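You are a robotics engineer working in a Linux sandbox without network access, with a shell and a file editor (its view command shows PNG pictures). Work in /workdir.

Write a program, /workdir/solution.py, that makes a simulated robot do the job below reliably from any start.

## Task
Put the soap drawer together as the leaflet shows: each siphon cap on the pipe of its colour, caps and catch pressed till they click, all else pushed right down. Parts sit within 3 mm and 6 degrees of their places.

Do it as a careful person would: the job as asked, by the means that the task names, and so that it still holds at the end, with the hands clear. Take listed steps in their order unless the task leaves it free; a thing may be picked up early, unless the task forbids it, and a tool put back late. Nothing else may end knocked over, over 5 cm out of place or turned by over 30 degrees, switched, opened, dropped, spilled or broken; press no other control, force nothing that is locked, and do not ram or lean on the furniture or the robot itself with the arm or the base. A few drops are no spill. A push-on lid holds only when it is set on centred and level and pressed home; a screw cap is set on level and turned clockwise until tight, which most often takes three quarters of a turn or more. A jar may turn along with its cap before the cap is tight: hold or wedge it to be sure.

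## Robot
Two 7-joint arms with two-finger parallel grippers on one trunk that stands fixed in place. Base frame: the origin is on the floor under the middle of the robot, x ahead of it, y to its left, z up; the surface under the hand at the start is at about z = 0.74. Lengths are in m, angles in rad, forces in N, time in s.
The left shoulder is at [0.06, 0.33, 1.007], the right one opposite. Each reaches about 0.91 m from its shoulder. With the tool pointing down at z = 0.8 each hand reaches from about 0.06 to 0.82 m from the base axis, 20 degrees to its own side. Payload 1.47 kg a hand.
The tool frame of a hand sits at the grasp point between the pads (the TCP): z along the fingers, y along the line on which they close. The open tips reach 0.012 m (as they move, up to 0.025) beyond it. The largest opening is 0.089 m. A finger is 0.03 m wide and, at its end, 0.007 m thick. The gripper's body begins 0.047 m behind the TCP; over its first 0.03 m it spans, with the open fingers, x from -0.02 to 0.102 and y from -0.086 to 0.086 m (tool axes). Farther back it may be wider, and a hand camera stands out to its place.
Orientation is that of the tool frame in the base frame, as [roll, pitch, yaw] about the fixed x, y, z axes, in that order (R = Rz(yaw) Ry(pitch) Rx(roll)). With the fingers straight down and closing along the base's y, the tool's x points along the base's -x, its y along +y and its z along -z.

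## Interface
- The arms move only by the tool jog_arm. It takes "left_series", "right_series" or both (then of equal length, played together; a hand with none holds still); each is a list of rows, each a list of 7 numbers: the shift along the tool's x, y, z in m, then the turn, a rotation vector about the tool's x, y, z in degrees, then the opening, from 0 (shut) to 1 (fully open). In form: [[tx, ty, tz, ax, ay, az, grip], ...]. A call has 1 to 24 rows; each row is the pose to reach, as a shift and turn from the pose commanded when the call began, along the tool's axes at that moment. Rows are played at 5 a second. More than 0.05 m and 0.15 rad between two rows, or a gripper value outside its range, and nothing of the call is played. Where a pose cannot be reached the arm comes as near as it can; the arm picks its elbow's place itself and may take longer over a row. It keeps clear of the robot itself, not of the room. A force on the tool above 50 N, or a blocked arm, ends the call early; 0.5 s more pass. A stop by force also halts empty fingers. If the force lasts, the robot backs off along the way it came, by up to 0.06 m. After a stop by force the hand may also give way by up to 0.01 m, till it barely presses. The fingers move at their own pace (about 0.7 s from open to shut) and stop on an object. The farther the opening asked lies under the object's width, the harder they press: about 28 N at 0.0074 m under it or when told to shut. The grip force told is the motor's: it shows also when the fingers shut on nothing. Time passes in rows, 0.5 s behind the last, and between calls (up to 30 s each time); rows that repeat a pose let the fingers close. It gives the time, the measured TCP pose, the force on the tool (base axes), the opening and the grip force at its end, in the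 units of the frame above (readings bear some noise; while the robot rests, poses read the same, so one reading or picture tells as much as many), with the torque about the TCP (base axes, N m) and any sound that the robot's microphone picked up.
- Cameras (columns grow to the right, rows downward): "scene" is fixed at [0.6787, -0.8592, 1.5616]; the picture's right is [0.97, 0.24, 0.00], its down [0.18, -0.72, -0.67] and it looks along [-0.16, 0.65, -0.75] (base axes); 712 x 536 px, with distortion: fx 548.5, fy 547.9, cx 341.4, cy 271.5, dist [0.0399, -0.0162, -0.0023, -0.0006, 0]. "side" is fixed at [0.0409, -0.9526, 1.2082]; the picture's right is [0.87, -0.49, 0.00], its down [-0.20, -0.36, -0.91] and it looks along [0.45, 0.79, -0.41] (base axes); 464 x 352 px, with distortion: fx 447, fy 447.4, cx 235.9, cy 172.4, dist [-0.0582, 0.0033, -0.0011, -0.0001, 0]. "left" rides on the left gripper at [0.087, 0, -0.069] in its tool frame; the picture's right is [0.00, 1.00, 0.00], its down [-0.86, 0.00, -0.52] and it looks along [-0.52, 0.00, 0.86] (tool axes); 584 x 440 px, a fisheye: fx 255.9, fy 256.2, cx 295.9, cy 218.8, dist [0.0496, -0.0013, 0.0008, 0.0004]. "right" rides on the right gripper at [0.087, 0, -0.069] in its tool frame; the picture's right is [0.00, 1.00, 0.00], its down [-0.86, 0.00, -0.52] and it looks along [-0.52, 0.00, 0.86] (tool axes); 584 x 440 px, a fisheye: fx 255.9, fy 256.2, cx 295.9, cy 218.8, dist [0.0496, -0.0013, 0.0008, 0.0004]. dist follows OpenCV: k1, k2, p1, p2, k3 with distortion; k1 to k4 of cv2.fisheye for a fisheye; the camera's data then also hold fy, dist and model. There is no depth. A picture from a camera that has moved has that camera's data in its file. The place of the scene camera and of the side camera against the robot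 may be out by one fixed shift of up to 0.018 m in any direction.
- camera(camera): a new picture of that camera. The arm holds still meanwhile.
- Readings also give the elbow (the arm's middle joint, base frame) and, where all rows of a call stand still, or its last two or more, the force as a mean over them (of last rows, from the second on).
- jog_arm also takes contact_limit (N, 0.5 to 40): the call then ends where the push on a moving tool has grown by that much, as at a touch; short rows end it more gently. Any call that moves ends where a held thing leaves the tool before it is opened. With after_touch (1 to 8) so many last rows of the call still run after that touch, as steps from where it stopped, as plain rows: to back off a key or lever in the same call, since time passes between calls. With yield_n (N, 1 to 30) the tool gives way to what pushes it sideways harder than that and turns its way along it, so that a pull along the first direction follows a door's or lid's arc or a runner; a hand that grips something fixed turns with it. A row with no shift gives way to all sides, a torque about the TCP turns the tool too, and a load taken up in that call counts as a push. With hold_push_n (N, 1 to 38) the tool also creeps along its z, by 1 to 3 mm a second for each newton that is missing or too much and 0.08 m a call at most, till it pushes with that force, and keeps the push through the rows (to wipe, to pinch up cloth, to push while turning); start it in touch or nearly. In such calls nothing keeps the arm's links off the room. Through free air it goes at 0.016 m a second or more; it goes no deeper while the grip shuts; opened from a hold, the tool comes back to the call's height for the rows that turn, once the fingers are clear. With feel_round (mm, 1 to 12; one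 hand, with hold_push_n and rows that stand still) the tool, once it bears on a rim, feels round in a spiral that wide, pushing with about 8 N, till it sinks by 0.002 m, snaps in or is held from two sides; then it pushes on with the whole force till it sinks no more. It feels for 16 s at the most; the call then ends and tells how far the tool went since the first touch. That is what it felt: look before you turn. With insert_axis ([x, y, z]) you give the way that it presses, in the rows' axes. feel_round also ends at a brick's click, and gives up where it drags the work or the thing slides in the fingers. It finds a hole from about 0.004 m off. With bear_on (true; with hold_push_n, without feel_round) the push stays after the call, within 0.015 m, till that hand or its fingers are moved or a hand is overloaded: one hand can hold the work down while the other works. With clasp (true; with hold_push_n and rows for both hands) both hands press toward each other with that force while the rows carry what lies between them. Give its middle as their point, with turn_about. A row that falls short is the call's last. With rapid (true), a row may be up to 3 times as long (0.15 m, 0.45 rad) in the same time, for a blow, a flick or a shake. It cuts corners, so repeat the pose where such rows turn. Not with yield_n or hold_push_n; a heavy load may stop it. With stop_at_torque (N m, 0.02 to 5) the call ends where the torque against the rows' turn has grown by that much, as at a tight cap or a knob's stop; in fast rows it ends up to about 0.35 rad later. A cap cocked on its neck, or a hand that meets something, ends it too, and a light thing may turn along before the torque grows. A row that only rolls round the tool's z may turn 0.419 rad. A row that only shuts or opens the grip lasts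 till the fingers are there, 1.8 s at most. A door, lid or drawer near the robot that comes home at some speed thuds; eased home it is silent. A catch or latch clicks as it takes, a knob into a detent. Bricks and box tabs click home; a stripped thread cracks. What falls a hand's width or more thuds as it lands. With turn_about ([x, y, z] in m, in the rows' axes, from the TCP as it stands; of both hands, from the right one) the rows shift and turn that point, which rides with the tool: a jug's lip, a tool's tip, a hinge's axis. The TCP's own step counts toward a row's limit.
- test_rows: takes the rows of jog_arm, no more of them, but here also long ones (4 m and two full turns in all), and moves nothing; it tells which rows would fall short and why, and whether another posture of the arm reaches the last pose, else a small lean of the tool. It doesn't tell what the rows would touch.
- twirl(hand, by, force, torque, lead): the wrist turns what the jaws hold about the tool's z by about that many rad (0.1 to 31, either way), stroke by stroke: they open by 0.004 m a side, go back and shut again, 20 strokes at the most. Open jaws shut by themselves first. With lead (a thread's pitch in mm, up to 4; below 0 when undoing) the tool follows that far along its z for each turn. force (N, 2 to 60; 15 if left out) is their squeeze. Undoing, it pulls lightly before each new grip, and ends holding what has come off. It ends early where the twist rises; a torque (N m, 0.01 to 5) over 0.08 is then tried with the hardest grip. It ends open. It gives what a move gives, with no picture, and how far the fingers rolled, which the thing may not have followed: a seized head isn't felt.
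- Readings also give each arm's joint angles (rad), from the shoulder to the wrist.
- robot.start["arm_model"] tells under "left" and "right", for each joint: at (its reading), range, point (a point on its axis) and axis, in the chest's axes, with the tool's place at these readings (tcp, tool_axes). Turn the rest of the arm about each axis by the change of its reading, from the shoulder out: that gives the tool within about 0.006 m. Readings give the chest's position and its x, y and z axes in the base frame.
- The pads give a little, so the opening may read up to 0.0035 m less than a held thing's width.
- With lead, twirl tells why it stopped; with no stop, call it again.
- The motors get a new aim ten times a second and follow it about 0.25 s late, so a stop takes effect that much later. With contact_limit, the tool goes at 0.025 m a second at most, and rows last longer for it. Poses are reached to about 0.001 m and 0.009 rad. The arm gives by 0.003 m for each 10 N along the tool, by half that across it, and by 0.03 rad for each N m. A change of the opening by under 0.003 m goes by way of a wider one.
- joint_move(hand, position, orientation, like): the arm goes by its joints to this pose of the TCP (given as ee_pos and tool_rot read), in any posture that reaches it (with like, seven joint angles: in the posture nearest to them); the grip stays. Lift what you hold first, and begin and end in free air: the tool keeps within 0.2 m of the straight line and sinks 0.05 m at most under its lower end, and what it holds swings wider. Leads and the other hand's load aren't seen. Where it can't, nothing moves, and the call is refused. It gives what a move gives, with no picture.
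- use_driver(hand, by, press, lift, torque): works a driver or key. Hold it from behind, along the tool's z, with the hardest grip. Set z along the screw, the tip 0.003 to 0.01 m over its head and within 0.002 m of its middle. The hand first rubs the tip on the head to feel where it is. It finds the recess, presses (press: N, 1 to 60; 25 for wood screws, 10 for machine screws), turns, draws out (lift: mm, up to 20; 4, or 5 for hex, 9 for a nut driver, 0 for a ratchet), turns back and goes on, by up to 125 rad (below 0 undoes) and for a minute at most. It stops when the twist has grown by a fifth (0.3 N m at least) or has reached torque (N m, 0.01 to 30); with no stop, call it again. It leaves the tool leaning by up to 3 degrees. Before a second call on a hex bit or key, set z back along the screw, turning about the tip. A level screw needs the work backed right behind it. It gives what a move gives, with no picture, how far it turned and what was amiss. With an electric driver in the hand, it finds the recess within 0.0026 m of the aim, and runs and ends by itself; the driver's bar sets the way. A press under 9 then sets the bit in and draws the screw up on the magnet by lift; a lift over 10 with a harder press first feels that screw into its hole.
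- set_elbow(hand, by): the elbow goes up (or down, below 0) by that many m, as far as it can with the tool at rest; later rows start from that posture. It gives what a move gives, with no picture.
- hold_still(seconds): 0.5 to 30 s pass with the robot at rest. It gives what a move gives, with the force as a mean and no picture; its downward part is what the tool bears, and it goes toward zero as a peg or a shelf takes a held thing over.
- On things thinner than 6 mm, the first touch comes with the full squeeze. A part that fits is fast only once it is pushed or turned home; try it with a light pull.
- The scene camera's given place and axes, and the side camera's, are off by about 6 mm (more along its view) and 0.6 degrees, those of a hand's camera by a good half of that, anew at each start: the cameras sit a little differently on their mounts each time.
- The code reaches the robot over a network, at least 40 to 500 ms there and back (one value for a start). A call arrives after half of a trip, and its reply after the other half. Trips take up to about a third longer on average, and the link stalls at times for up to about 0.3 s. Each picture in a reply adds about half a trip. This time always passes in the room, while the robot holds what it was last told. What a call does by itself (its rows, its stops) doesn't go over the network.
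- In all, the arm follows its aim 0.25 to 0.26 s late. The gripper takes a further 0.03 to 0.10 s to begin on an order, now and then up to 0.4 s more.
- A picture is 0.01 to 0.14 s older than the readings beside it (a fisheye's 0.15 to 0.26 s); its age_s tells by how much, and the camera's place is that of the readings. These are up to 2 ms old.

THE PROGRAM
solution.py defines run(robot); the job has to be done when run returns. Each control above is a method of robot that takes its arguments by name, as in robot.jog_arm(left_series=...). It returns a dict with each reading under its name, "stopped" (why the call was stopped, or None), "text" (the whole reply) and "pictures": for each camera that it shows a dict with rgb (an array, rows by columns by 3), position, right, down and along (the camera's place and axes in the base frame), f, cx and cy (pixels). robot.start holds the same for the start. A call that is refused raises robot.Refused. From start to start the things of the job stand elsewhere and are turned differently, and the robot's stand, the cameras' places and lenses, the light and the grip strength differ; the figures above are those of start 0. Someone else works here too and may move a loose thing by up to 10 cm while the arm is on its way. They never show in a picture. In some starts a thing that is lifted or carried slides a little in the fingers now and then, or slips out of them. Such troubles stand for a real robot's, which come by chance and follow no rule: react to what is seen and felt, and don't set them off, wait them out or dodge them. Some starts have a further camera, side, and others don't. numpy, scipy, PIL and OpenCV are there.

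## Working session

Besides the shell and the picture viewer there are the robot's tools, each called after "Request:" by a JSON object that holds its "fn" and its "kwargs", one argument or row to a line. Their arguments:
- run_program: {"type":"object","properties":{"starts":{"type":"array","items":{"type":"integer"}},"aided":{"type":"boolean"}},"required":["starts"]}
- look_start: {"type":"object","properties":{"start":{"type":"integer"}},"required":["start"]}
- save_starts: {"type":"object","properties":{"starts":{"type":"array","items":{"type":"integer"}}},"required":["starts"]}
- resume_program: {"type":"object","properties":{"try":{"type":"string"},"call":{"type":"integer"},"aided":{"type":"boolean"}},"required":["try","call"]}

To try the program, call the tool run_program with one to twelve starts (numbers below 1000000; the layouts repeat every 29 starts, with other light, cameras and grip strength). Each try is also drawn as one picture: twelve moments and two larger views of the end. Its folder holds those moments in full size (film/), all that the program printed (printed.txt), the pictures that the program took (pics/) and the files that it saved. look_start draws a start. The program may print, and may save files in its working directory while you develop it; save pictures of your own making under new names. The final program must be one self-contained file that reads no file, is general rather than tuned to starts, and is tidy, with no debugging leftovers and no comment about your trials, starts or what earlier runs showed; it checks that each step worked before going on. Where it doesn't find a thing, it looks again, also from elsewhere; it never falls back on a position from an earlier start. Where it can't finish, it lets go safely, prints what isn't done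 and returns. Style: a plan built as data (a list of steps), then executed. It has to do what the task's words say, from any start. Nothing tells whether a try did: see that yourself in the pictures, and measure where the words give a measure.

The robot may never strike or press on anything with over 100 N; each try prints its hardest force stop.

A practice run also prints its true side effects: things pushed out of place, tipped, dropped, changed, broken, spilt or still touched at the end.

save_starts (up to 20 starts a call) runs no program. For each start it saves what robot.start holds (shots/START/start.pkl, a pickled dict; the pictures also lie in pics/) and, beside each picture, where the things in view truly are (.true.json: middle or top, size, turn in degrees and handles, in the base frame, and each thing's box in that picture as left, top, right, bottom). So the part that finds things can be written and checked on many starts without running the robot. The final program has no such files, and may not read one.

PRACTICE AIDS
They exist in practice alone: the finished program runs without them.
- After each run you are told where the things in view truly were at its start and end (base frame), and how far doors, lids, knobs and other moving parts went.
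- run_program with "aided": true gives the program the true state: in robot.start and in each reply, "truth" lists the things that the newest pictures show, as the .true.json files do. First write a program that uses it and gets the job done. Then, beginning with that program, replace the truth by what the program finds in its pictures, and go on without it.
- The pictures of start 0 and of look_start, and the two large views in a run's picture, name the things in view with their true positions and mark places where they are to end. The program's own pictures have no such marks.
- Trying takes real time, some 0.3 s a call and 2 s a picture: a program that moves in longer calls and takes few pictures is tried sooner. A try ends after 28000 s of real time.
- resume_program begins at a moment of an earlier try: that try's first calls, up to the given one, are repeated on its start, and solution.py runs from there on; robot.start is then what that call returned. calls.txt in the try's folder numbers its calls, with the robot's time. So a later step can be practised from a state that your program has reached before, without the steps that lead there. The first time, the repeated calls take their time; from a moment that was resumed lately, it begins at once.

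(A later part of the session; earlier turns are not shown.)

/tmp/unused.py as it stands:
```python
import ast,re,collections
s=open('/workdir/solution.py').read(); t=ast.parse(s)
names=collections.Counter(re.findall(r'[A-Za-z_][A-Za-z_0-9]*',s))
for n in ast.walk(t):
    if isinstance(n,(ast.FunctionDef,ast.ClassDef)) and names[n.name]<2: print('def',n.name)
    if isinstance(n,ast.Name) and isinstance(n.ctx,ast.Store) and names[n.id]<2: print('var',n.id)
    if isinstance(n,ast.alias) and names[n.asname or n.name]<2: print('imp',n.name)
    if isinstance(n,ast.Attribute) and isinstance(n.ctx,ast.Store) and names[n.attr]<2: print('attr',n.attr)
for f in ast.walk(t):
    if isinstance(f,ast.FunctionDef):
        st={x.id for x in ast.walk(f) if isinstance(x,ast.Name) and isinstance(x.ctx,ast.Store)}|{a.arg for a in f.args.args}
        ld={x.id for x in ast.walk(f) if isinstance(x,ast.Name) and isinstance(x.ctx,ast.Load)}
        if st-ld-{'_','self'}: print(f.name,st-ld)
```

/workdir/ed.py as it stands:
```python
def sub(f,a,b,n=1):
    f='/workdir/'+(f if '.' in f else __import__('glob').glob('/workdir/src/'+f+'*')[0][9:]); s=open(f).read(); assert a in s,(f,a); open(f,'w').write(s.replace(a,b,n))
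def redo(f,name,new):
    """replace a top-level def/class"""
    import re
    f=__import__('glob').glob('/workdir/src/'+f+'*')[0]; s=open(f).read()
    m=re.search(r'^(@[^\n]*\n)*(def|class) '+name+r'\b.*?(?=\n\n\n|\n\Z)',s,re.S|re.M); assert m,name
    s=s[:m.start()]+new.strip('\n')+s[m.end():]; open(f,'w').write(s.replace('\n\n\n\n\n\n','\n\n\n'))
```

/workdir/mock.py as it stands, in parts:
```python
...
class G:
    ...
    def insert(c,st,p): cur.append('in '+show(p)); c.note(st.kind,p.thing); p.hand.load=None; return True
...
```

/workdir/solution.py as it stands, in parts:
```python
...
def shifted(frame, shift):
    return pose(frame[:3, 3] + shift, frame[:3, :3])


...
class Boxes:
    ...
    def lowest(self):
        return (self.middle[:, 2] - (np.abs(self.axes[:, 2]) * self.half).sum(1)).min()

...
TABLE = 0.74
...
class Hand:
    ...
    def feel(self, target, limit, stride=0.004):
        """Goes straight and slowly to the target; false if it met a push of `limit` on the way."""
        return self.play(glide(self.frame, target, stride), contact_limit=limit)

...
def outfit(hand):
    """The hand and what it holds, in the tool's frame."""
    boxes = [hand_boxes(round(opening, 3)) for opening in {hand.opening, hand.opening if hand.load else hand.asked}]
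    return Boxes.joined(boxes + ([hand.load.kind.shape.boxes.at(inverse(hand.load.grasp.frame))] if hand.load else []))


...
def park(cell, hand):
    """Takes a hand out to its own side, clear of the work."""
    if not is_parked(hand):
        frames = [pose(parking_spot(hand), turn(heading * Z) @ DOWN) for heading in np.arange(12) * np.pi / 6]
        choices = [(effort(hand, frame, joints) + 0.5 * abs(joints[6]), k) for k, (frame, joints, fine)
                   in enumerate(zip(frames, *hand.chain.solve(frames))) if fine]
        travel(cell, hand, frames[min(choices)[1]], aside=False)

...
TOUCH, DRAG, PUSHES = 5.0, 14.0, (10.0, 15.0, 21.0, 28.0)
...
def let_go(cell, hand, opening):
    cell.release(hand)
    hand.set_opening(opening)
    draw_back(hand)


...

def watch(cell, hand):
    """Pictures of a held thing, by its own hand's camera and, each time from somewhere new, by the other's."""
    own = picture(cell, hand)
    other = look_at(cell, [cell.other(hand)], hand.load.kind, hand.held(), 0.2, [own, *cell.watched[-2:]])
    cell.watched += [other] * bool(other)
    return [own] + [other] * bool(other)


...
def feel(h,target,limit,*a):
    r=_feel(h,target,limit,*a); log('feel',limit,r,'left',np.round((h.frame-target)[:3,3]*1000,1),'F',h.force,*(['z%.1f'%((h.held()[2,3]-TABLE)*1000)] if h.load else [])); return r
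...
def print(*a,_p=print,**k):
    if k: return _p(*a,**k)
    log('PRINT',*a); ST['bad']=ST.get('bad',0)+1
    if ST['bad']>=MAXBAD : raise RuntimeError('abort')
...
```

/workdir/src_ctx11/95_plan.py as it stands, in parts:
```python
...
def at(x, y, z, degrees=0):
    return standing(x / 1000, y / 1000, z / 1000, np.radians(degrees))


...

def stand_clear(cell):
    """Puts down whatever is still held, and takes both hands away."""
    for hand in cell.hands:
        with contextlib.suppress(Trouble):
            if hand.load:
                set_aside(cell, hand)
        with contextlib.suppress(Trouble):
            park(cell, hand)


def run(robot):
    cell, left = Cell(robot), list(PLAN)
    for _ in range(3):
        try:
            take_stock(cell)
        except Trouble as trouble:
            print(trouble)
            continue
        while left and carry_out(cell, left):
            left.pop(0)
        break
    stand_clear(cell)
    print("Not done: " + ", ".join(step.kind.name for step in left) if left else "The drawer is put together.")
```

Request:
{"fn": "run_program", "kwargs": {
  "starts": [239,253,234,261,264,266,268,273,278,279,282,286],
  "aided": true
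}}

```text
start 239: the program ran to its end; ended at 1335 s after 689 calls; force stops 0; side effects: none; picture: runs/025_start239/film.png
truly, at the start (base frame, m): soap drawer shell middle [0.579, -0.066, 0.766], turned -90.0 degrees; long grey divider middle [0.645, 0.214, 0.754], turned -155.0 degrees; short orange divider middle [0.498, 0.218, 0.772], turned -68.0 degrees; green liquid gate middle [0.567, 0.261, 0.77], turned -68.0 degrees; purple gel cup middle [0.719, -0.313, 0.758], turned -74.0 degrees; black powder sieve middle [0.739, -0.072, 0.76], turned -77.0 degrees; teal softener cover middle [0.545, -0.35, 0.754], turned 99.0 degrees; white front panel middle [0.41, -0.39, 0.774], turned -101.0 degrees; blue siphon cap middle [0.406, -0.135, 0.756], turned -172.0 degrees; yellow siphon cap middle [0.547, -0.221, 0.756], turned -88.0 degrees; red release catch middle [0.702, 0.13, 0.754], turned -72.0 degrees; guest soap middle [0.45, 0.975, 0.751], turned -82.0 degrees; salt packet middle [0.56, 0.98, 0.751], turned -102.0 degrees
truly, at the end (base frame, m): soap drawer shell middle [0.507, -0.006, 0.766], turned -90.0 degrees; long grey divider middle [0.5, -0.011, 0.768], turned -90.0 degrees; short orange divider middle [0.5, -0.046, 0.768], turned 90.0 degrees; green liquid gate middle [0.545, 0.03, 0.766], turned -90.0 degrees; purple gel cup middle [0.46, 0.03, 0.762], turned 90.0 degrees; black powder sieve middle [0.573, 0.03, 0.764], turned -90.0 degrees; teal softener cover middle [0.449, -0.047, 0.794], turned -90.0 degrees; white front panel middle [0.389, -0.007, 0.775], turned -90.0 degrees; blue siphon cap middle [0.472, -0.047, 0.768], turned 163.0 degrees; yellow siphon cap middle [0.56, -0.047, 0.768], turned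 -118.0 degrees; red release catch middle [0.613, -0.047, 0.779], turned -90.0 degrees; grey draining rack middle [0.59, 0.217, 0.752], turned -68.0 degrees

start 253: the program ran to its end; ended at 1200 s after 675 calls; force stops 0; side effects: none; picture: runs/025_start253/film.png
truly, at the start (base frame, m): soap drawer shell middle [0.617, -0.01, 0.766], turned 75.0 degrees; long grey divider middle [0.827, 0.286, 0.747], turned -112.0 degrees; short orange divider middle [0.528, 0.242, 0.772], turned -88.0 degrees; green liquid gate middle [0.608, 0.245, 0.77], turned -88.0 degrees; purple gel cup middle [0.835, -0.032, 0.758], turned -20.0 degrees; black powder sieve middle [0.772, -0.223, 0.76], turned 153.0 degrees; teal softener cover middle [0.571, -0.321, 0.754], turned 26.0 degrees; white front panel middle [0.703, -0.455, 0.774], turned 12.0 degrees; blue siphon cap middle [0.579, -0.2, 0.756], turned 169.0 degrees; yellow siphon cap middle [0.692, -0.191, 0.756], turned -162.0 degrees; red release catch middle [0.68, 0.322, 0.754], turned -89.0 degrees; grey draining rack middle [0.615, 0.211, 0.752], turned -88.0 degrees
truly, at the end (base frame, m): soap drawer shell middle [0.622, -0.014, 0.766], turned 76.0 degrees; long grey divider middle [0.631, -0.011, 0.768], turned 76.0 degrees; short orange divider middle [0.64, 0.024, 0.768], turned 76.0 degrees; green liquid gate middle [0.576, -0.039, 0.766], turned -104.0 degrees; purple gel cup middle [0.66, -0.061, 0.762], turned 76.0 degrees; black powder sieve middle [0.55, -0.033, 0.764], turned -104.0 degrees; teal softener cover middle [0.689, 0.011, 0.794], turned 76.0 degrees; white front panel middle [0.737, -0.043, 0.775], turned 76.0 degrees; blue siphon cap middle [0.667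, 0.017, 0.768], turned 172.0 degrees; yellow siphon cap middle [0.582, 0.039, 0.768], turned -32.0 degrees; red release catch middle [0.53, 0.052, 0.779], turned -104.0 degrees; grey draining rack middle [0.614, 0.211, 0.752], turned -88.0 degrees

start 234: the program ran to its end; ended at 929 s after 568 calls; force stops 0; side effects: none; picture: runs/025_start234/film.png
truly, at the start (base frame, m): soap drawer shell middle [0.659, 0.026, 0.766], turned 98.0 degrees; long grey divider middle [0.871, 0.325, 0.747], turned 91.0 degrees; short orange divider middle [0.565, 0.292, 0.772], turned -94.0 degrees; green liquid gate middle [0.645, 0.287, 0.77], turned -94.0 degrees; purple gel cup middle [0.515, -0.132, 0.758], turned 129.0 degrees; black powder sieve middle [0.764, -0.139, 0.76], turned -137.0 degrees; teal softener cover middle [0.658, -0.361, 0.754], turned -100.0 degrees; white front panel middle [0.576, -0.227, 0.774], turned 178.0 degrees; blue siphon cap middle [0.59, -0.137, 0.756], turned -2.0 degrees; yellow siphon cap middle [0.681, -0.154, 0.756], turned 0.0 degrees; red release catch middle [0.719, 0.245, 0.762], turned 54.0 degrees
truly, at the end (base frame, m): soap drawer shell middle [0.603, 0.015, 0.766], turned 99.0 degrees; long grey divider middle [0.61, 0.021, 0.768], turned 99.0 degrees; short orange divider middle [0.604, 0.057, 0.768], turned 99.0 degrees; green liquid gate middle [0.57, -0.026, 0.766], turned 99.0 degrees; purple gel cup middle [0.655, -0.013, 0.762], turned 99.0 degrees; black powder sieve middle [0.543, -0.029, 0.764], turned -81.0 degrees; teal softener cover middle [0.654, 0.064, 0.794], turned 99.0 degrees; white front panel middle [0.719, 0.033, 0.775], turned 99.0 degrees; blue siphon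 cap middle [0.632, 0.061, 0.768], turned 2.0 degrees; yellow siphon cap middle [0.545, 0.047, 0.768], turned 16.0 degrees; red release catch middle [0.492, 0.039, 0.779], turned 99.0 degrees; grey draining rack middle [0.648, 0.252, 0.752], turned -94.0 degrees

start 261: the program ran to its end; ended at 877 s after 511 calls; force stops 0; side effects: none; picture: runs/025_start261/film.png
truly, at the start (base frame, m): soap drawer shell middle [0.521, -0.061, 0.766], turned -93.0 degrees; long grey divider middle [0.733, -0.011, 0.748], turned 106.0 degrees; short orange divider middle [0.49, 0.17, 0.772], turned -90.0 degrees; green liquid gate middle [0.57, 0.17, 0.77], turned -90.0 degrees; purple gel cup middle [0.628, -0.33, 0.758], turned -33.0 degrees; black powder sieve middle [0.753, -0.379, 0.76], turned 128.0 degrees; teal softener cover middle [0.491, -0.367, 0.754], turned -104.0 degrees; white front panel middle [0.456, -0.552, 0.774], turned 74.0 degrees; blue siphon cap middle [0.448, -0.196, 0.756], turned 66.0 degrees; yellow siphon cap middle [0.556, -0.209, 0.756], turned 147.0 degrees; red release catch middle [0.738, 0.138, 0.754], turned 62.0 degrees; grey draining rack middle [0.575, 0.135, 0.752], turned -90.0 degrees
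truly, at the end (base frame, m): soap drawer shell middle [0.517, -0.058, 0.766], turned -93.0 degrees; long grey divider middle [0.508, -0.063, 0.768], turned -93.0 degrees; short orange divider middle [0.506, -0.098, 0.768], turned -93.0 degrees; green liquid gate middle [0.556, -0.024, 0.766], turned -93.0 degrees; purple gel cup middle [0.47, -0.019, 0.762], turned 87.0 degrees; black powder sieve middle [0.583, -0.025, 0.764], turned -93.0 degrees; teal softener cover middle [0.456, -0.096, 0.794], turned -92.0 degrees; white front panel middle [0.399, -0.052, 0.775], turned -93.0 degrees; blue siphon cap middle [0.479, -0.097, 0.768], turned 48.0 degrees; yellow siphon cap middle [0.567, -0.101, 0.768], turned -18.0 degrees; red release catch middle [0.62, -0.104, 0.779], turned 87.0 degrees

start 264: the program ran to its end; ended at 1061 s after 607 calls; force stops 0; side effects: none; picture: runs/025_start264/film.png
truly, at the start (base frame, m): soap drawer shell middle [0.683, -0.05, 0.766], turned -90.0 degrees; long grey divider middle [0.6, 0.131, 0.758], turned 12.0 degrees; short orange divider middle [0.603, 0.224, 0.772], turned -77.0 degrees; green liquid gate middle [0.681, 0.242, 0.77], turned -77.0 degrees; purple gel cup middle [0.513, -0.022, 0.758], turned 79.0 degrees; black powder sieve middle [0.841, -0.12, 0.76], turned -76.0 degrees; teal softener cover middle [0.664, -0.399, 0.754], turned 73.0 degrees; white front panel middle [0.576, -0.274, 0.774], turned -6.0 degrees; blue siphon cap middle [0.52, -0.181, 0.756], turned -60.0 degrees; yellow siphon cap middle [0.738, -0.245, 0.756], turned -44.0 degrees; red release catch middle [0.83, 0.01, 0.754], turned -26.0 degrees; grey draining rack middle [0.694, 0.209, 0.752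], turned -77.0 degrees
truly, at the end (base frame, m): soap drawer shell middle [0.595, 0.006, 0.766], turned -91.0 degrees; long grey divider middle [0.588, 0.001, 0.768], turned -91.0 degrees; short orange divider middle [0.587, -0.035, 0.768], turned -91.0 degrees; green liquid gate middle [0.634, 0.041, 0.766], turned -91.0 degrees; purple gel cup middle [0.548, 0.043, 0.762], turned 89.0 degrees; black powder sieve middle [0.66, 0.042, 0.764], turned -90.0 degrees; teal softener cover middle [0.536, -0.035, 0.794], turned -91.0 degrees; white front panel middle [0.477, 0.007, 0.775], turned -91.0 degrees; blue siphon cap middle [0.559, -0.035, 0.768], turned -67.0 degrees; yellow siphon cap middle [0.647, -0.036, 0.768], turned 77.0 degrees; red release catch middle [0.7, -0.036, 0.779], turned -91.0 degrees

start 266: the program ran to its end; ended at 903 s after 520 calls; force stops 0; side effects: none; picture: runs/025_start266/film.png
truly, at the start (base frame, m): soap drawer shell middle [0.525, -0.007, 0.766], turned -93.0 degrees; long grey divider middle [0.687, 0.14, 0.747], turned -82.0 degrees; short orange divider middle [0.397, 0.242, 0.772], turned -69.0 degrees; green liquid gate middle [0.471, 0.27, 0.77], turned -69.0 degrees; purple gel cup middle [0.822, -0.264, 0.758], turned 86.0 degrees; black powder sieve middle [0.643, -0.235, 0.76], turned -168.0 degrees; teal softener cover middle [0.449, -0.323, 0.754], turned 111.0 degrees; white front panel middle [0.581, -0.161, 0.774], turned 7.0 degrees; blue siphon cap middle [0.392, -0.134, 0.756], turned 66.0 degrees; yellow siphon cap middle [0.554, -0.227, 0.756], turned -13.0 degrees; red release catch middle [0.71, 0.314, 0.754], turned 3.0 degrees; grey draining rack middle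 [0.489, 0.24, 0.752], turned -69.0 degrees
truly, at the end (base frame, m): soap drawer shell middle [0.524, -0.006, 0.766], turned -92.0 degrees; long grey divider middle [0.515, -0.01, 0.768], turned -92.0 degrees; short orange divider middle [0.514, -0.046, 0.768], turned -91.0 degrees; green liquid gate middle [0.562, 0.029, 0.766], turned -92.0 degrees; purple gel cup middle [0.477, 0.031, 0.762], turned 88.0 degrees; black powder sieve middle [0.589, 0.029, 0.764], turned -92.0 degrees; teal softener cover middle [0.464, -0.044, 0.794], turned -92.0 degrees; white front panel middle [0.406, -0.003, 0.775], turned -92.0 degrees; blue siphon cap middle [0.487, -0.045, 0.768], turned 39.0 degrees; yellow siphon cap middle [0.575, -0.048, 0.768], turned 154.0 degrees; red release catch middle [0.628, -0.05, 0.779], turned 89.0 degrees; grey draining rack middle [0.489, 0.24, 0.752], turned -69.0 degrees

start 268: the program ran to its end; ended at 1095 s after 607 calls; force stops 0; side effects: none; picture: runs/025_start268/film.png
truly, at the start (base frame, m): soap drawer shell middle [0.579, -0.066, 0.766], turned -90.0 degrees; long grey divider middle [0.645, 0.214, 0.754], turned -155.0 degrees; short orange divider middle [0.498, 0.218, 0.772], turned -68.0 degrees; green liquid gate middle [0.567, 0.261, 0.77], turned -68.0 degrees; purple gel cup middle [0.719, -0.313, 0.758], turned -74.0 degrees; black powder sieve middle [0.739, -0.072, 0.76], turned -77.0 degrees; teal softener cover middle [0.545, -0.35, 0.754], turned 99.0 degrees; white front panel middle [0.41, -0.39, 0.774], turned -101.0 degrees; blue siphon cap middle [0.406, -0.135, 0.756], turned -172.0 degrees; yellow siphon cap middle [0.547, -0.221, 0.756], turned -88.0 degrees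; red release catch middle [0.702, 0.13, 0.754], turned -72.0 degrees; grey draining rack middle [0.59, 0.216, 0.752], turned -68.0 degrees
truly, at the end (base frame, m): soap drawer shell middle [0.504, -0.006, 0.766], turned -91.0 degrees; long grey divider middle [0.496, -0.012, 0.768], turned -91.0 degrees; short orange divider middle [0.496, -0.047, 0.768], turned -91.0 degrees; green liquid gate middle [0.542, 0.028, 0.766], turned -90.0 degrees; purple gel cup middle [0.456, 0.03, 0.762], turned -91.0 degrees; black powder sieve middle [0.57, 0.028, 0.764], turned -91.0 degrees; teal softener cover middle [0.445, -0.046, 0.794], turned -91.0 degrees; white front panel middle [0.386, -0.005, 0.775], turned -91.0 degrees; blue siphon cap middle [0.467, -0.047, 0.768], turned -70.0 degrees; yellow siphon cap middle [0.555, -0.048, 0.768], turned 66.0 degrees; red release catch middle [0.609, -0.049, 0.779], turned 89.0 degrees; grey draining rack middle [0.589, 0.216, 0.752], turned -68.0 degrees

start 273: the program ran to its end; ended at 1028 s after 592 calls; force stops 0; side effects: none; picture: runs/025_start273/film.png
truly, at the start (base frame, m): soap drawer shell middle [0.633, -0.118, 0.766], turned -79.0 degrees; long grey divider middle [0.72, 0.199, 0.752], turned -121.0 degrees; short orange divider middle [0.539, 0.153, 0.772], turned -97.0 degrees; green liquid gate middle [0.619, 0.142, 0.77], turned -97.0 degrees; purple gel cup middle [0.545, -0.503, 0.758], turned -18.0 degrees; black powder sieve middle [0.908, -0.309, 0.76], turned 44.0 degrees; teal softener cover middle [0.649, -0.478, 0.754], turned 102.0 degrees; white front panel middle [0.678, -0.37, 0.774], turned -162.0 degrees; blue siphon cap middle [0.55, -0.255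, 0.756], turned -124.0 degrees; yellow siphon cap middle [0.659, -0.274, 0.756], turned -136.0 degrees; red release catch middle [0.789, -0.048, 0.754], turned -75.0 degrees
truly, at the end (base frame, m): soap drawer shell middle [0.605, -0.1, 0.766], turned -77.0 degrees; long grey divider middle [0.598, -0.107, 0.768], turned -77.0 degrees; short orange divider middle [0.606, -0.142, 0.768], turned -77.0 degrees; green liquid gate middle [0.634, -0.057, 0.766], turned -77.0 degrees; purple gel cup middle [0.55, -0.076, 0.762], turned -77.0 degrees; black powder sieve middle [0.66, -0.051, 0.764], turned -77.0 degrees; teal softener cover middle [0.557, -0.153, 0.794], turned -77.0 degrees; white front panel middle [0.49, -0.126, 0.775], turned -77.0 degrees; blue siphon cap middle [0.579, -0.148, 0.768], turned 76.0 degrees; yellow siphon cap middle [0.665, -0.129, 0.768], turned 87.0 degrees; red release catch middle [0.717, -0.117, 0.779], turned -77.0 degrees

start 278: the program ran to its end; ended at 995 s after 538 calls; force stops 0; side effects: none; picture: runs/025_start278/film.png
truly, at the start (base frame, m): soap drawer shell middle [0.635, 0.124, 0.766], turned 107.0 degrees; long grey divider middle [0.434, 0.222, 0.747], turned 88.0 degrees; short orange divider middle [0.553, 0.386, 0.772], turned -73.0 degrees; green liquid gate middle [0.629, 0.41, 0.77], turned -73.0 degrees; purple gel cup middle [0.711, -0.116, 0.758], turned -117.0 degrees; black powder sieve middle [0.717, -0.239, 0.76], turned 168.0 degrees; teal softener cover middle [0.549, -0.286, 0.754], turned -177.0 degrees; white front panel middle [0.464, -0.155, 0.774], turned -89.0 degrees; blue siphon cap middle [0.472, 0.033, 0.756], turned -105.0 degrees; yellow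 siphon cap middle [0.517, -0.151, 0.756], turned -29.0 degrees; red release catch middle [0.737, 0.399, 0.762], turned 171.0 degrees; grey draining rack middle [0.644, 0.378, 0.752], turned -73.0 degrees
truly, at the end (base frame, m): soap drawer shell middle [0.578, -0.01, 0.766], turned 106.0 degrees; long grey divider middle [0.585, -0.003, 0.768], turned 106.0 degrees; short orange divider middle [0.574, 0.032, 0.768], turned 107.0 degrees; green liquid gate middle [0.552, -0.055, 0.766], turned 107.0 degrees; purple gel cup middle [0.634, -0.031, 0.762], turned 107.0 degrees; black powder sieve middle [0.525, -0.063, 0.764], turned 107.0 degrees; teal softener cover middle [0.623, 0.046, 0.794], turned 107.0 degrees; white front panel middle [0.691, 0.024, 0.775], turned 106.0 degrees; blue siphon cap middle [0.601, 0.04, 0.768], turned -83.0 degrees; yellow siphon cap middle [0.517, 0.015, 0.768], turned 53.0 degrees; red release catch middle [0.465, -0.001, 0.779], turned 106.0 degrees; grey draining rack middle [0.644, 0.378, 0.752], turned -73.0 degrees

start 279: the program ran to its end; ended at 956 s after 575 calls; force stops 0; side effects: none; picture: runs/025_start279/film.png
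truly, at the start (base frame, m): soap drawer shell middle [0.585, -0.018, 0.766], turned -104.0 degrees; long grey divider middle [0.547, 0.157, 0.771], turned -110.0 degrees; short orange divider middle [0.543, 0.256, 0.772], turned -92.0 degrees; green liquid gate middle [0.623, 0.252, 0.77], turned -92.0 degrees; purple gel cup middle [0.779, -0.168, 0.758], turned -2.0 degrees; black powder sieve middle [0.775, -0.338, 0.76], turned -92.0 degrees; teal softener cover middle [0.611, -0.371, 0.754], turned 119.0 degrees; white front panel middle [0.464, -0.39, 0.774], turned 81.0 degrees; blue siphon cap middle [0.538, -0.173, 0.756], turned 61.0 degrees; yellow siphon cap middle [0.701, -0.161, 0.756], turned 21.0 degrees; red release catch middle [0.679, 0.243, 0.762], turned 35.0 degrees; grey draining rack middle [0.626, 0.217, 0.752], turned -92.0 degrees
truly, at the end (base frame, m): soap drawer shell middle [0.586, -0.014, 0.766], turned -104.0 degrees; long grey divider middle [0.577, -0.017, 0.768], turned -104.0 degrees; short orange divider middle [0.568, -0.051, 0.768], turned -104.0 degrees; green liquid gate middle [0.631, 0.012, 0.766], turned 75.0 degrees; purple gel cup middle [0.548, 0.033, 0.762], turned -104.0 degrees; black powder sieve middle [0.658, 0.005, 0.764], turned -104.0 degrees; teal softener cover middle [0.519, -0.039, 0.794], turned -105.0 degrees; white front panel middle [0.472, 0.015, 0.775], turned -104.0 degrees; blue siphon cap middle [0.541, -0.045, 0.768], turned -84.0 degrees; yellow siphon cap middle [0.627, -0.066, 0.768], turned -141.0 degrees; red release catch middle [0.679, -0.079, 0.779], turned -104.0 degrees; grey draining rack middle [0.625, 0.217, 0.752], turned -92.0 degrees

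start 282: the program ran to its end; ended at 1255 s after 596 calls; force stops 0; side effects: none; picture: runs/025_start282/film.png
truly, at the start (base frame, m): soap drawer shell middle [0.617, -0.01, 0.766], turned 75.0 degrees; long grey divider middle [0.827, 0.286, 0.747], turned -112.0 degrees; short orange divider middle [0.528, 0.242, 0.772], turned -88.0 degrees; green liquid gate middle [0.608, 0.245, 0.77], turned -88.0 degrees; purple gel cup middle [0.835, -0.032, 0.758], turned -20.0 degrees; black powder sieve middle [0.772, -0.223, 0.76], turned 153.0 degrees; teal softener cover middle [0.571, -0.321, 0.754], turned 26.0 degrees; white front panel middle [0.703, -0.455, 0.774], turned 12.0 degrees; blue siphon cap middle [0.579, -0.2, 0.756], turned 169.0 degrees; yellow siphon cap middle [0.692, -0.191, 0.756], turned -162.0 degrees; red release catch middle [0.68, 0.322, 0.754], turned -89.0 degrees; grey draining rack middle [0.615, 0.211, 0.752], turned -88.0 degrees
truly, at the end (base frame, m): soap drawer shell middle [0.622, -0.009, 0.766], turned 77.0 degrees; long grey divider middle [0.631, -0.005, 0.768], turned 77.0 degrees; short orange divider middle [0.639, 0.029, 0.768], turned -103.0 degrees; green liquid gate middle [0.576, -0.034, 0.766], turned -104.0 degrees; purple gel cup middle [0.66, -0.054, 0.762], turned 76.0 degrees; black powder sieve middle [0.55, -0.028, 0.764], turned -104.0 degrees; teal softener cover middle [0.688, 0.018, 0.794], turned 76.0 degrees; white front panel middle [0.737, -0.036, 0.775], turned 77.0 degrees; blue siphon cap middle [0.666, 0.023, 0.768], turned 13.0 degrees; yellow siphon cap middle [0.58, 0.043, 0.768], turned 179.0 degrees; red release catch middle [0.528, 0.056, 0.779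], turned -103.0 degrees; grey draining rack middle [0.614, 0.211, 0.752], turned -88.0 degrees

start 286: the program ran to its end; ended at 1153 s after 621 calls; force stops 0; side effects: none; picture: runs/025_start286/film.png
truly, at the start (base frame, m): soap drawer shell middle [0.72, -0.086, 0.766], turned 77.0 degrees; long grey divider middle [0.864, 0.179, 0.747], turned -92.0 degrees; short orange divider middle [0.575, 0.256, 0.772], turned -100.0 degrees; green liquid gate middle [0.654, 0.243, 0.77], turned -100.0 degrees; purple gel cup middle [0.842, -0.305, 0.758], turned -146.0 degrees; black powder sieve middle [0.757, -0.292, 0.76], turned 101.0 degrees; teal softener cover middle [0.597, -0.444, 0.754], turned -110.0 degrees; white front panel middle [0.603, -0.321, 0.774], turned 167.0 degrees; blue siphon cap middle [0.59, -0.246, 0.756], turned -25.0 degrees; yellow siphon cap middle [0.527, -0.131, 0.756], turned -77.0 degrees; red release catch middle [0.751, 0.185, 0.762], turned -50.0 degrees; guest soap middle [0.55, 0.975, 0.751], turned -82.0 degrees
truly, at the end (base frame, m): soap drawer shell middle [0.585, -0.087, 0.766], turned 78.0 degrees; long grey divider middle [0.595, -0.084, 0.768], turned 78.0 degrees; short orange divider middle [0.602, -0.048, 0.768], turned -102.0 degrees; green liquid gate middle [0.541, -0.114, 0.766], turned -103.0 degrees; purple gel cup middle [0.624, -0.132, 0.762], turned -103.0 degrees; black powder sieve middle [0.513, -0.107, 0.764], turned -102.0 degrees; teal softener cover middle [0.651, -0.059, 0.794], turned 78.0 degrees; white front panel middle [0.701, -0.113, 0.775], turned 78.0 degrees; blue siphon cap middle [0.629, -0.055, 0.768], turned 8.0 degrees; yellow siphon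 cap middle [0.543, -0.036, 0.768], turned -106.0 degrees; red release catch middle [0.491, -0.024, 0.779], turned 77.0 degrees; grey draining rack middle [0.653, 0.207, 0.752], turned -100.0 degrees
```

```bash
cd /workdir && for d in runs/025_*; do echo == $d; grep -E "PRINT|INJECT|ABORT|FAILED|FLIP|set_aside|press |unwind|Traceback" $d/log.txt | cut -c1-160; done
```

```text
== runs/025_start234
 385   648   press black sieve
 568   929  PRINT The drawer is put together.
== runs/025_start239
 235   474   PRINT orange divider: the orange divider slipped out of the fingers
 689  1335  PRINT The drawer is put together.
== runs/025_start253
 157   288   PRINT long grey divider: the long grey divider is no longer where it was seen
 432   776   PRINT purple cup: the purple cup slipped out of the fingers
 528   942    unwind left
 621  1110   PRINT white front panel: the white front panel slipped out of the fingers
 675  1200  PRINT The drawer is put together.
== runs/025_start261
 511   877  PRINT The drawer is put together.
== runs/025_start264
 529   934    unwind right
 607  1060  PRINT The drawer is put together.
== runs/025_start266
 381   666    unwind left
 520   902  PRINT The drawer is put together.
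== runs/025_start268
 364   674   press black sieve
 607  1095  PRINT The drawer is put together.
== runs/025_start273
 592  1028  PRINT The drawer is put together.
== runs/025_start278
 355   672   press black sieve
 538   995  PRINT The drawer is put together.
== runs/025_start279
 198   347   press long grey divider
 358   605   press black sieve
 378   640    unwind right
 482   812    unwind left
 575   956  PRINT The drawer is put together.
== runs/025_start282
 277   601    unwind right
 306   666   PRINT black sieve: the black sieve slipped out of the fingers
 361   778   press black sieve
 596  1254  PRINT The drawer is put together.
== runs/025_start286
 414   783   press black sieve
 621  1153  PRINT The drawer is put together.
```

```bash
cd /workdir && ls runs/025_start253 | grep -v '^p[0-9]' ; tail -5 runs/025_start253/printed.txt; tail -3 runs/025_start253/calls.txt; ls runs/025_start253/film; grep -n "sieve" runs/025_start278/log.txt | cut -c1-200 | sed -n 1,60p
```

```text
calls.txt
end.pkl
film
film.png
log.txt
pics
printed.txt
solution.py
start.pkl
673 1194.8 s camera
674 1196.3 s test_rows
675 1199.6 s jog_arm
00_0s.png
01_38s.png
02_75s.png
03_150s.png
04_213s.png
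05_295s.png
06_408s.png
07_566s.png
08_778s.png
09_914s.png
10_1067s.png
11_1200s.png
157: 312   591   locate black sieve
158: 315   597    refit black sieve r61 0.53  d [ 0.7  0.8 -0.2] 0.0deg err [ 0. -0.  0.]
159: 318   602    refit black sieve r61,r62 0.53  d [-0.2 -0.6 -0. ] 0.0deg err [ 0. -1. -0.]
160: 318   602    search black sieve ('0.48', '[ 717.  -240.2  740. ] r[ -0.   -0.  -11.9]') [0.717, -0.239, 0.76]
161: 318   602    refit black sieve r61,r62 0.53  d [-0.   0.5 -0. ] 0.2deg err [ 0. -1. -0.]
162: 318   602   seize black sieve [r w5 o21 t0 c0.00] True
163: 321   608    refit black sieve r63 0.54  d [-0.5 -0.2  0. ] 0.0deg err [-1. -1. -0.]
164: 321   608    refit black sieve r63,r61,r62 0.55  d [-0.2 -0.1 -0. ] 0.0deg err [-0. -1. -0.]
167: 326   617   insert black sieve [r w5 o12 t0 c0.06]
176: 345   653   inspect black sieve
178: 355   672    refit black sieve r66,r67 0.33  d [0.4 0.7 0.1] 0.9deg err [1. 0. 0.]
180: 355   672   press black sieve
184: 366   692   inspect black sieve
186: 375   708    refit black sieve r68,r69 0.38  d [-0.   1.6  4.1] 4.0deg err [ 1. -0.  4.]
188: 375   708  ==== DONE black sieve
```

View /workdir/runs/025_start253/film.png

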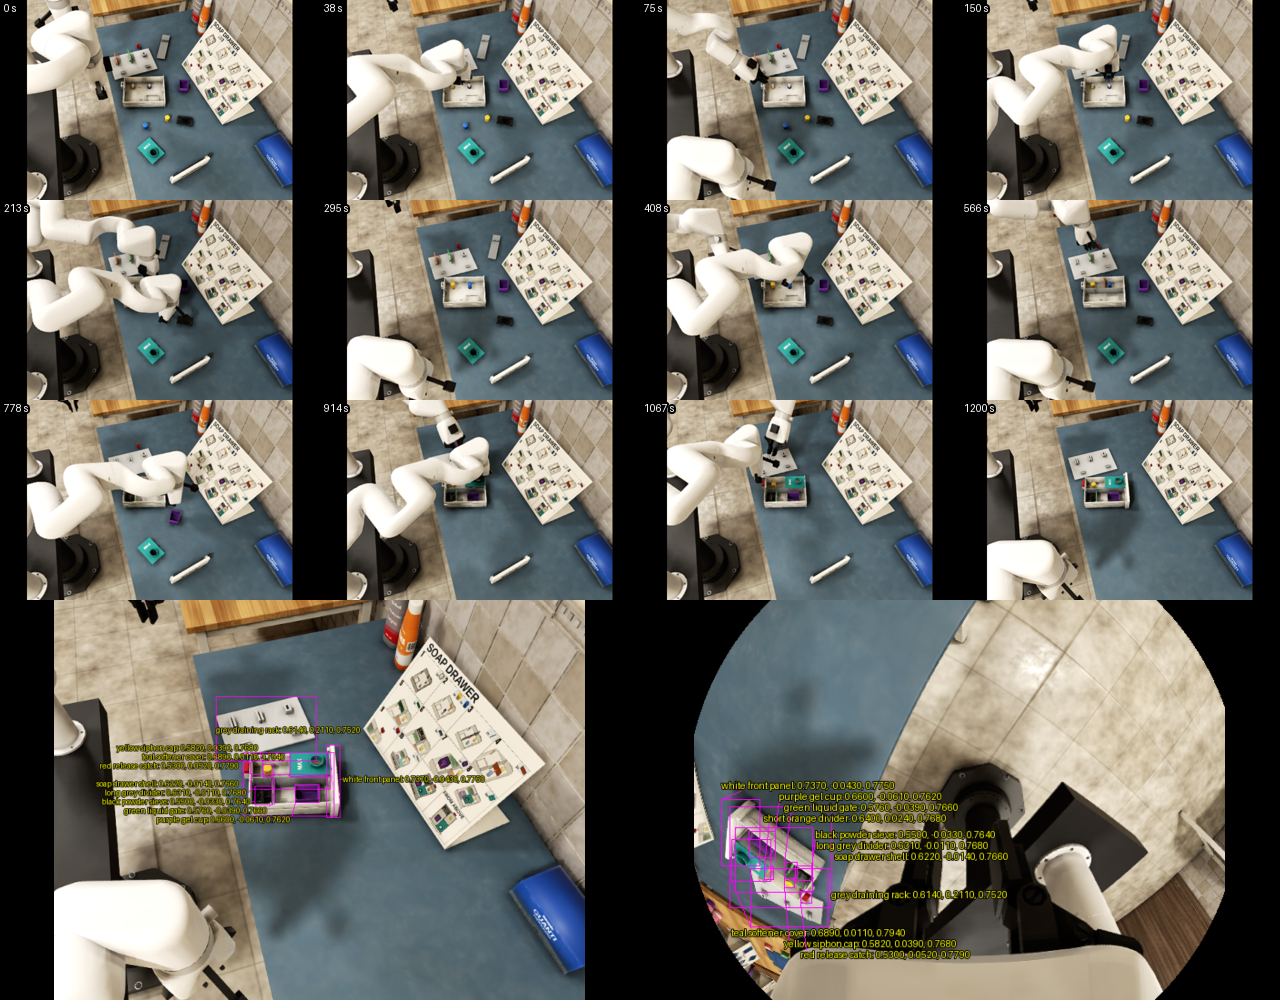

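```bash
cd /workdir && cat > /tmp/e.py <<'EOF'
import sys; sys.path.insert(0,'/workdir')
from ed import *
sub('90','''def watch(cell, hand):''','''def let_down(cell, hand):
    """Leaves a held thing on whatever is right below it."""
    hand.feel(shifted(hand.frame, Z * (TABLE - outfit(hand).at(hand.frame).lowest())), TOUCH / 2)
    let_go(cell, hand, hand.opening + 0.008)


def watch(cell, hand):''')
redo('95','stand_clear','''
def stand_clear(cell):
    """Puts down whatever is still held, and takes both hands away."""
    for hand, put_away in itertools.product(cell.hands, (set_aside, let_down)):
        with contextlib.suppress(Trouble, cell.robot.Refused):
            if hand.load:
                put_away(cell, hand)
    for hand in cell.hands:
        with contextlib.suppress(Trouble, cell.robot.Refused):
            park(cell, hand)
''')
sub('95','''        except Trouble as trouble:
            print(trouble)''','''        except (Trouble, robot.Refused) as trouble:
            print(trouble)''')
EOF
python /tmp/e.py && tail -32 src/95_plan.py && ./build.sh && python /tmp/unused.py && grep -n "#" solution.py | cut -c1-140; grep -n -i -E "open\(|pickle|truth|debug|trial|\bstart [0-9]" solution.py; head -30 solution.py; cat mock.py | head -50
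```

```text
                regroup(cell)
            fetch(cell, steps, views)
        except (Trouble, cell.robot.Refused) as trouble:
            print(f"{step.kind.name}: {trouble}")
            troubled = True
    return False


def stand_clear(cell):
    """Puts down whatever is still held, and takes both hands away."""
    for hand, put_away in itertools.product(cell.hands, (set_aside, let_down)):
        with contextlib.suppress(Trouble, cell.robot.Refused):
            if hand.load:
                put_away(cell, hand)
    for hand in cell.hands:
        with contextlib.suppress(Trouble, cell.robot.Refused):
            park(cell, hand)


def run(robot):
    cell, left = Cell(robot), list(PLAN)
    for _ in range(3):
        try:
            take_stock(cell)
        except (Trouble, robot.Refused) as trouble:
            print(trouble)
            continue
        while left and carry_out(cell, left):
            left.pop(0)
        break
    stand_clear(cell)
    print("Not done: " + ", ".join(step.kind.name for step in left) if left else "The drawer is put together.")
2258 solution.py
def run
19:# ---------------------------------------------------------------- geometry
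279:# ---------------------------------------------------------------- the things (sizes in mm)
408:# ---------------------------------------------------------------- fitting forms to pictures
738:# ---------------------------------------------------------------- finding things
1020:# ---------------------------------------------------------------- the arms
1217:# ---------------------------------------------------------------- the cell: what is where, and how to get about
1436:# ---------------------------------------------------------------- looking
1638:# ---------------------------------------------------------------- choosing grasps
1895:# ---------------------------------------------------------------- handling things
1898:FIRM_BITE = 0.005  # for a thing thinner than this the finger tips go on down till they brush what it lies on
1899:DISTRUST = 0.4  # added to the cost of a grasp each time that it fails
2089:# ---------------------------------------------------------------- the plan
"""Puts the soap drawer together as its leaflet shows, with two arms and their hand cameras.

Every thing on the table is known by its form. Its place is found by fitting that form to the
hand cameras' pictures; grasps, viewpoints and paths are then chosen by reach and clearance.
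"""

import contextlib
import copy
import functools
import itertools
from dataclasses import dataclass

import cv2
import numpy as np
from scipy.ndimage import label, map_coordinates, maximum_filter1d, minimum_filter1d
from scipy.spatial import ConvexHull
from scipy.spatial.transform import Rotation

# ---------------------------------------------------------------- geometry

X, Y, Z = np.eye(3)


def unit(v):
    v = np.asarray(v, float)
    return v / (np.linalg.norm(v, axis=-1, keepdims=True) + 1e-12)


def turn(rotvec):
    return cv2.Rodrigues(np.asarray(rotvec, float))[0]
# planner-only mock over the saved layouts
exec(open('/workdir/fd.py').read())
import sys
class G:
    grid=plane_grid(WORK_AREA,TABLE,0.005)
    def __init__(s,back): s.back=back; s.back_row=Boxes.spanning([[(back,1.3),(-0.25,0.3),(TABLE-0.01,TABLE+0.27)],[(1.0,1.3),(-0.7,0.7),(TABLE-0.01,TABLE+0.27)]])
    def margin(s,p): return np.minimum(np.minimum(p[...,0]-0.27,s.back-p[...,0]),0.6-np.abs(p[...,1]))
def layout(s,variant=0):
    d={}
    for f in glob.glob(f'/workdir/shots/{s}/pics/*.true.json'):
        for t in json.load(open(f))['things']: d[t['name']]=t
    class R: start=pickle.load(open(f'/workdir/shots/{s}/start.pkl','rb'))
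    cell=Cell(R)
    for n,k in NAMES.items():
        if n not in d: continue
        t=d[n]; yaw=np.radians(t['yaw']+90*(k in (ORANGE,GREEN))); sg=1 if variant%2 else -1
        Rm=turn(yaw*Z)@turn(sg*np.radians(t['tilt'])*Y)
        if k is DIVIDER and t['tilt']>60: Rm=turn(yaw*Z)@turn(sg*np.pi/2*Y); t['centre'][2]=max(t['centre'][2],0.7475)
        F=pose(t['centre']-Rm@k.shape.middle,Rm)
        if t['tilt']==0 and F[2,3]<TABLE+0.002: F[2,3]=TABLE
        cell.at[k]=F
    back=max(carry(F,k.shape.corners)[:,0].max() for k,F in cell.at.items() if abs(F[1,3])<0.3)+0.09
    cell.ground=G(back); return cell
def show(st): return '%s w%.0f t%.0f c%.2f'%(st.hand.side[0],st.grasp.width*1000,np.degrees(np.arccos(min(1,-st.tool[2,2]))),st.cost)
if __name__=='__main__':
  for s in map(int,sys.argv[1:]):
    cell=layout(s,s); out=[]; t0=time.time()
    def locate(c,k): return []
    def take(c,k,p,v,squarely=True): p.hand.frame=p.tool; p.hand.load=Load(k,p.grasp); p.hand.opening=p.grasp.width; cur.append('pick '+show(p))
    def slide(c,k,p,t): d=(t-p.tool)[:3,3]; cur.append('SLIDE %s %s %s'%(k.name[-5:],show(p),np.round(d[:2]*100,1))); c.note(k,shifted(c.at[k],d))
    def put_down(c,p): cur.append('PUT '+show(p)+str(np.round(p.thing[:2,3],2))); c.note(p.hand.load.kind,p.thing); p.hand.load=None
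    def hand_over(c,g,t): cur.append('HAND '+show(t)); t.hand.load=Load(g.load.kind,t.grasp); t.hand.frame=t.tool; g.load=None
    def insert(c,st,p): cur.append('in '+show(p)); c.note(st.kind,p.thing); p.hand.load=None; return True
    for k,step in enumerate(PLAN):
        cur=[]; ok=False
        if step.kind not in cell.at: out.append(step.kind.name+' unseen'); cell.at[step.kind]=cell.at[SHELL]@step.place; cell.fitted.append(step.kind); continue
        try:
            for _ in range(8):
                h=cell.holder(step.kind)
                if h:
                    if deliver(cell,step,h): ok=True; break
                else: fetch(cell,PLAN[k:],[])
        except Trouble as e: cur.append('FAIL '+str(e))
        for h in cell.hands: h.load=None
        cell.at[step.kind]=cell.at[SHELL]@step.place; cell.fitted.append(step.kind)
        tot=sum(float(c.split(' c')[1][:4]) for c in cur if ' c' in c and 'FAIL' not in c and 'SLIDE' not in c)
        if not ok or len(cur)>2+(step.kind is DIVIDER) or tot>1.0 or len(sys.argv)<4: out.append(step.kind.name.split()[-1 if step.kind not in (ORANGE,) else 0]+': '+', '.join(cur)+('' if ok else ' !!!'))
    print(s,'%.0fs'%(time.time()-t0),' | '.join(out),flush=True)
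```

```bash
cd /workdir && rm -rf src_ctx11 && cp -r src src_ctx11 && cp solution.py clean_v1.txt
```

```text
(no output)
```

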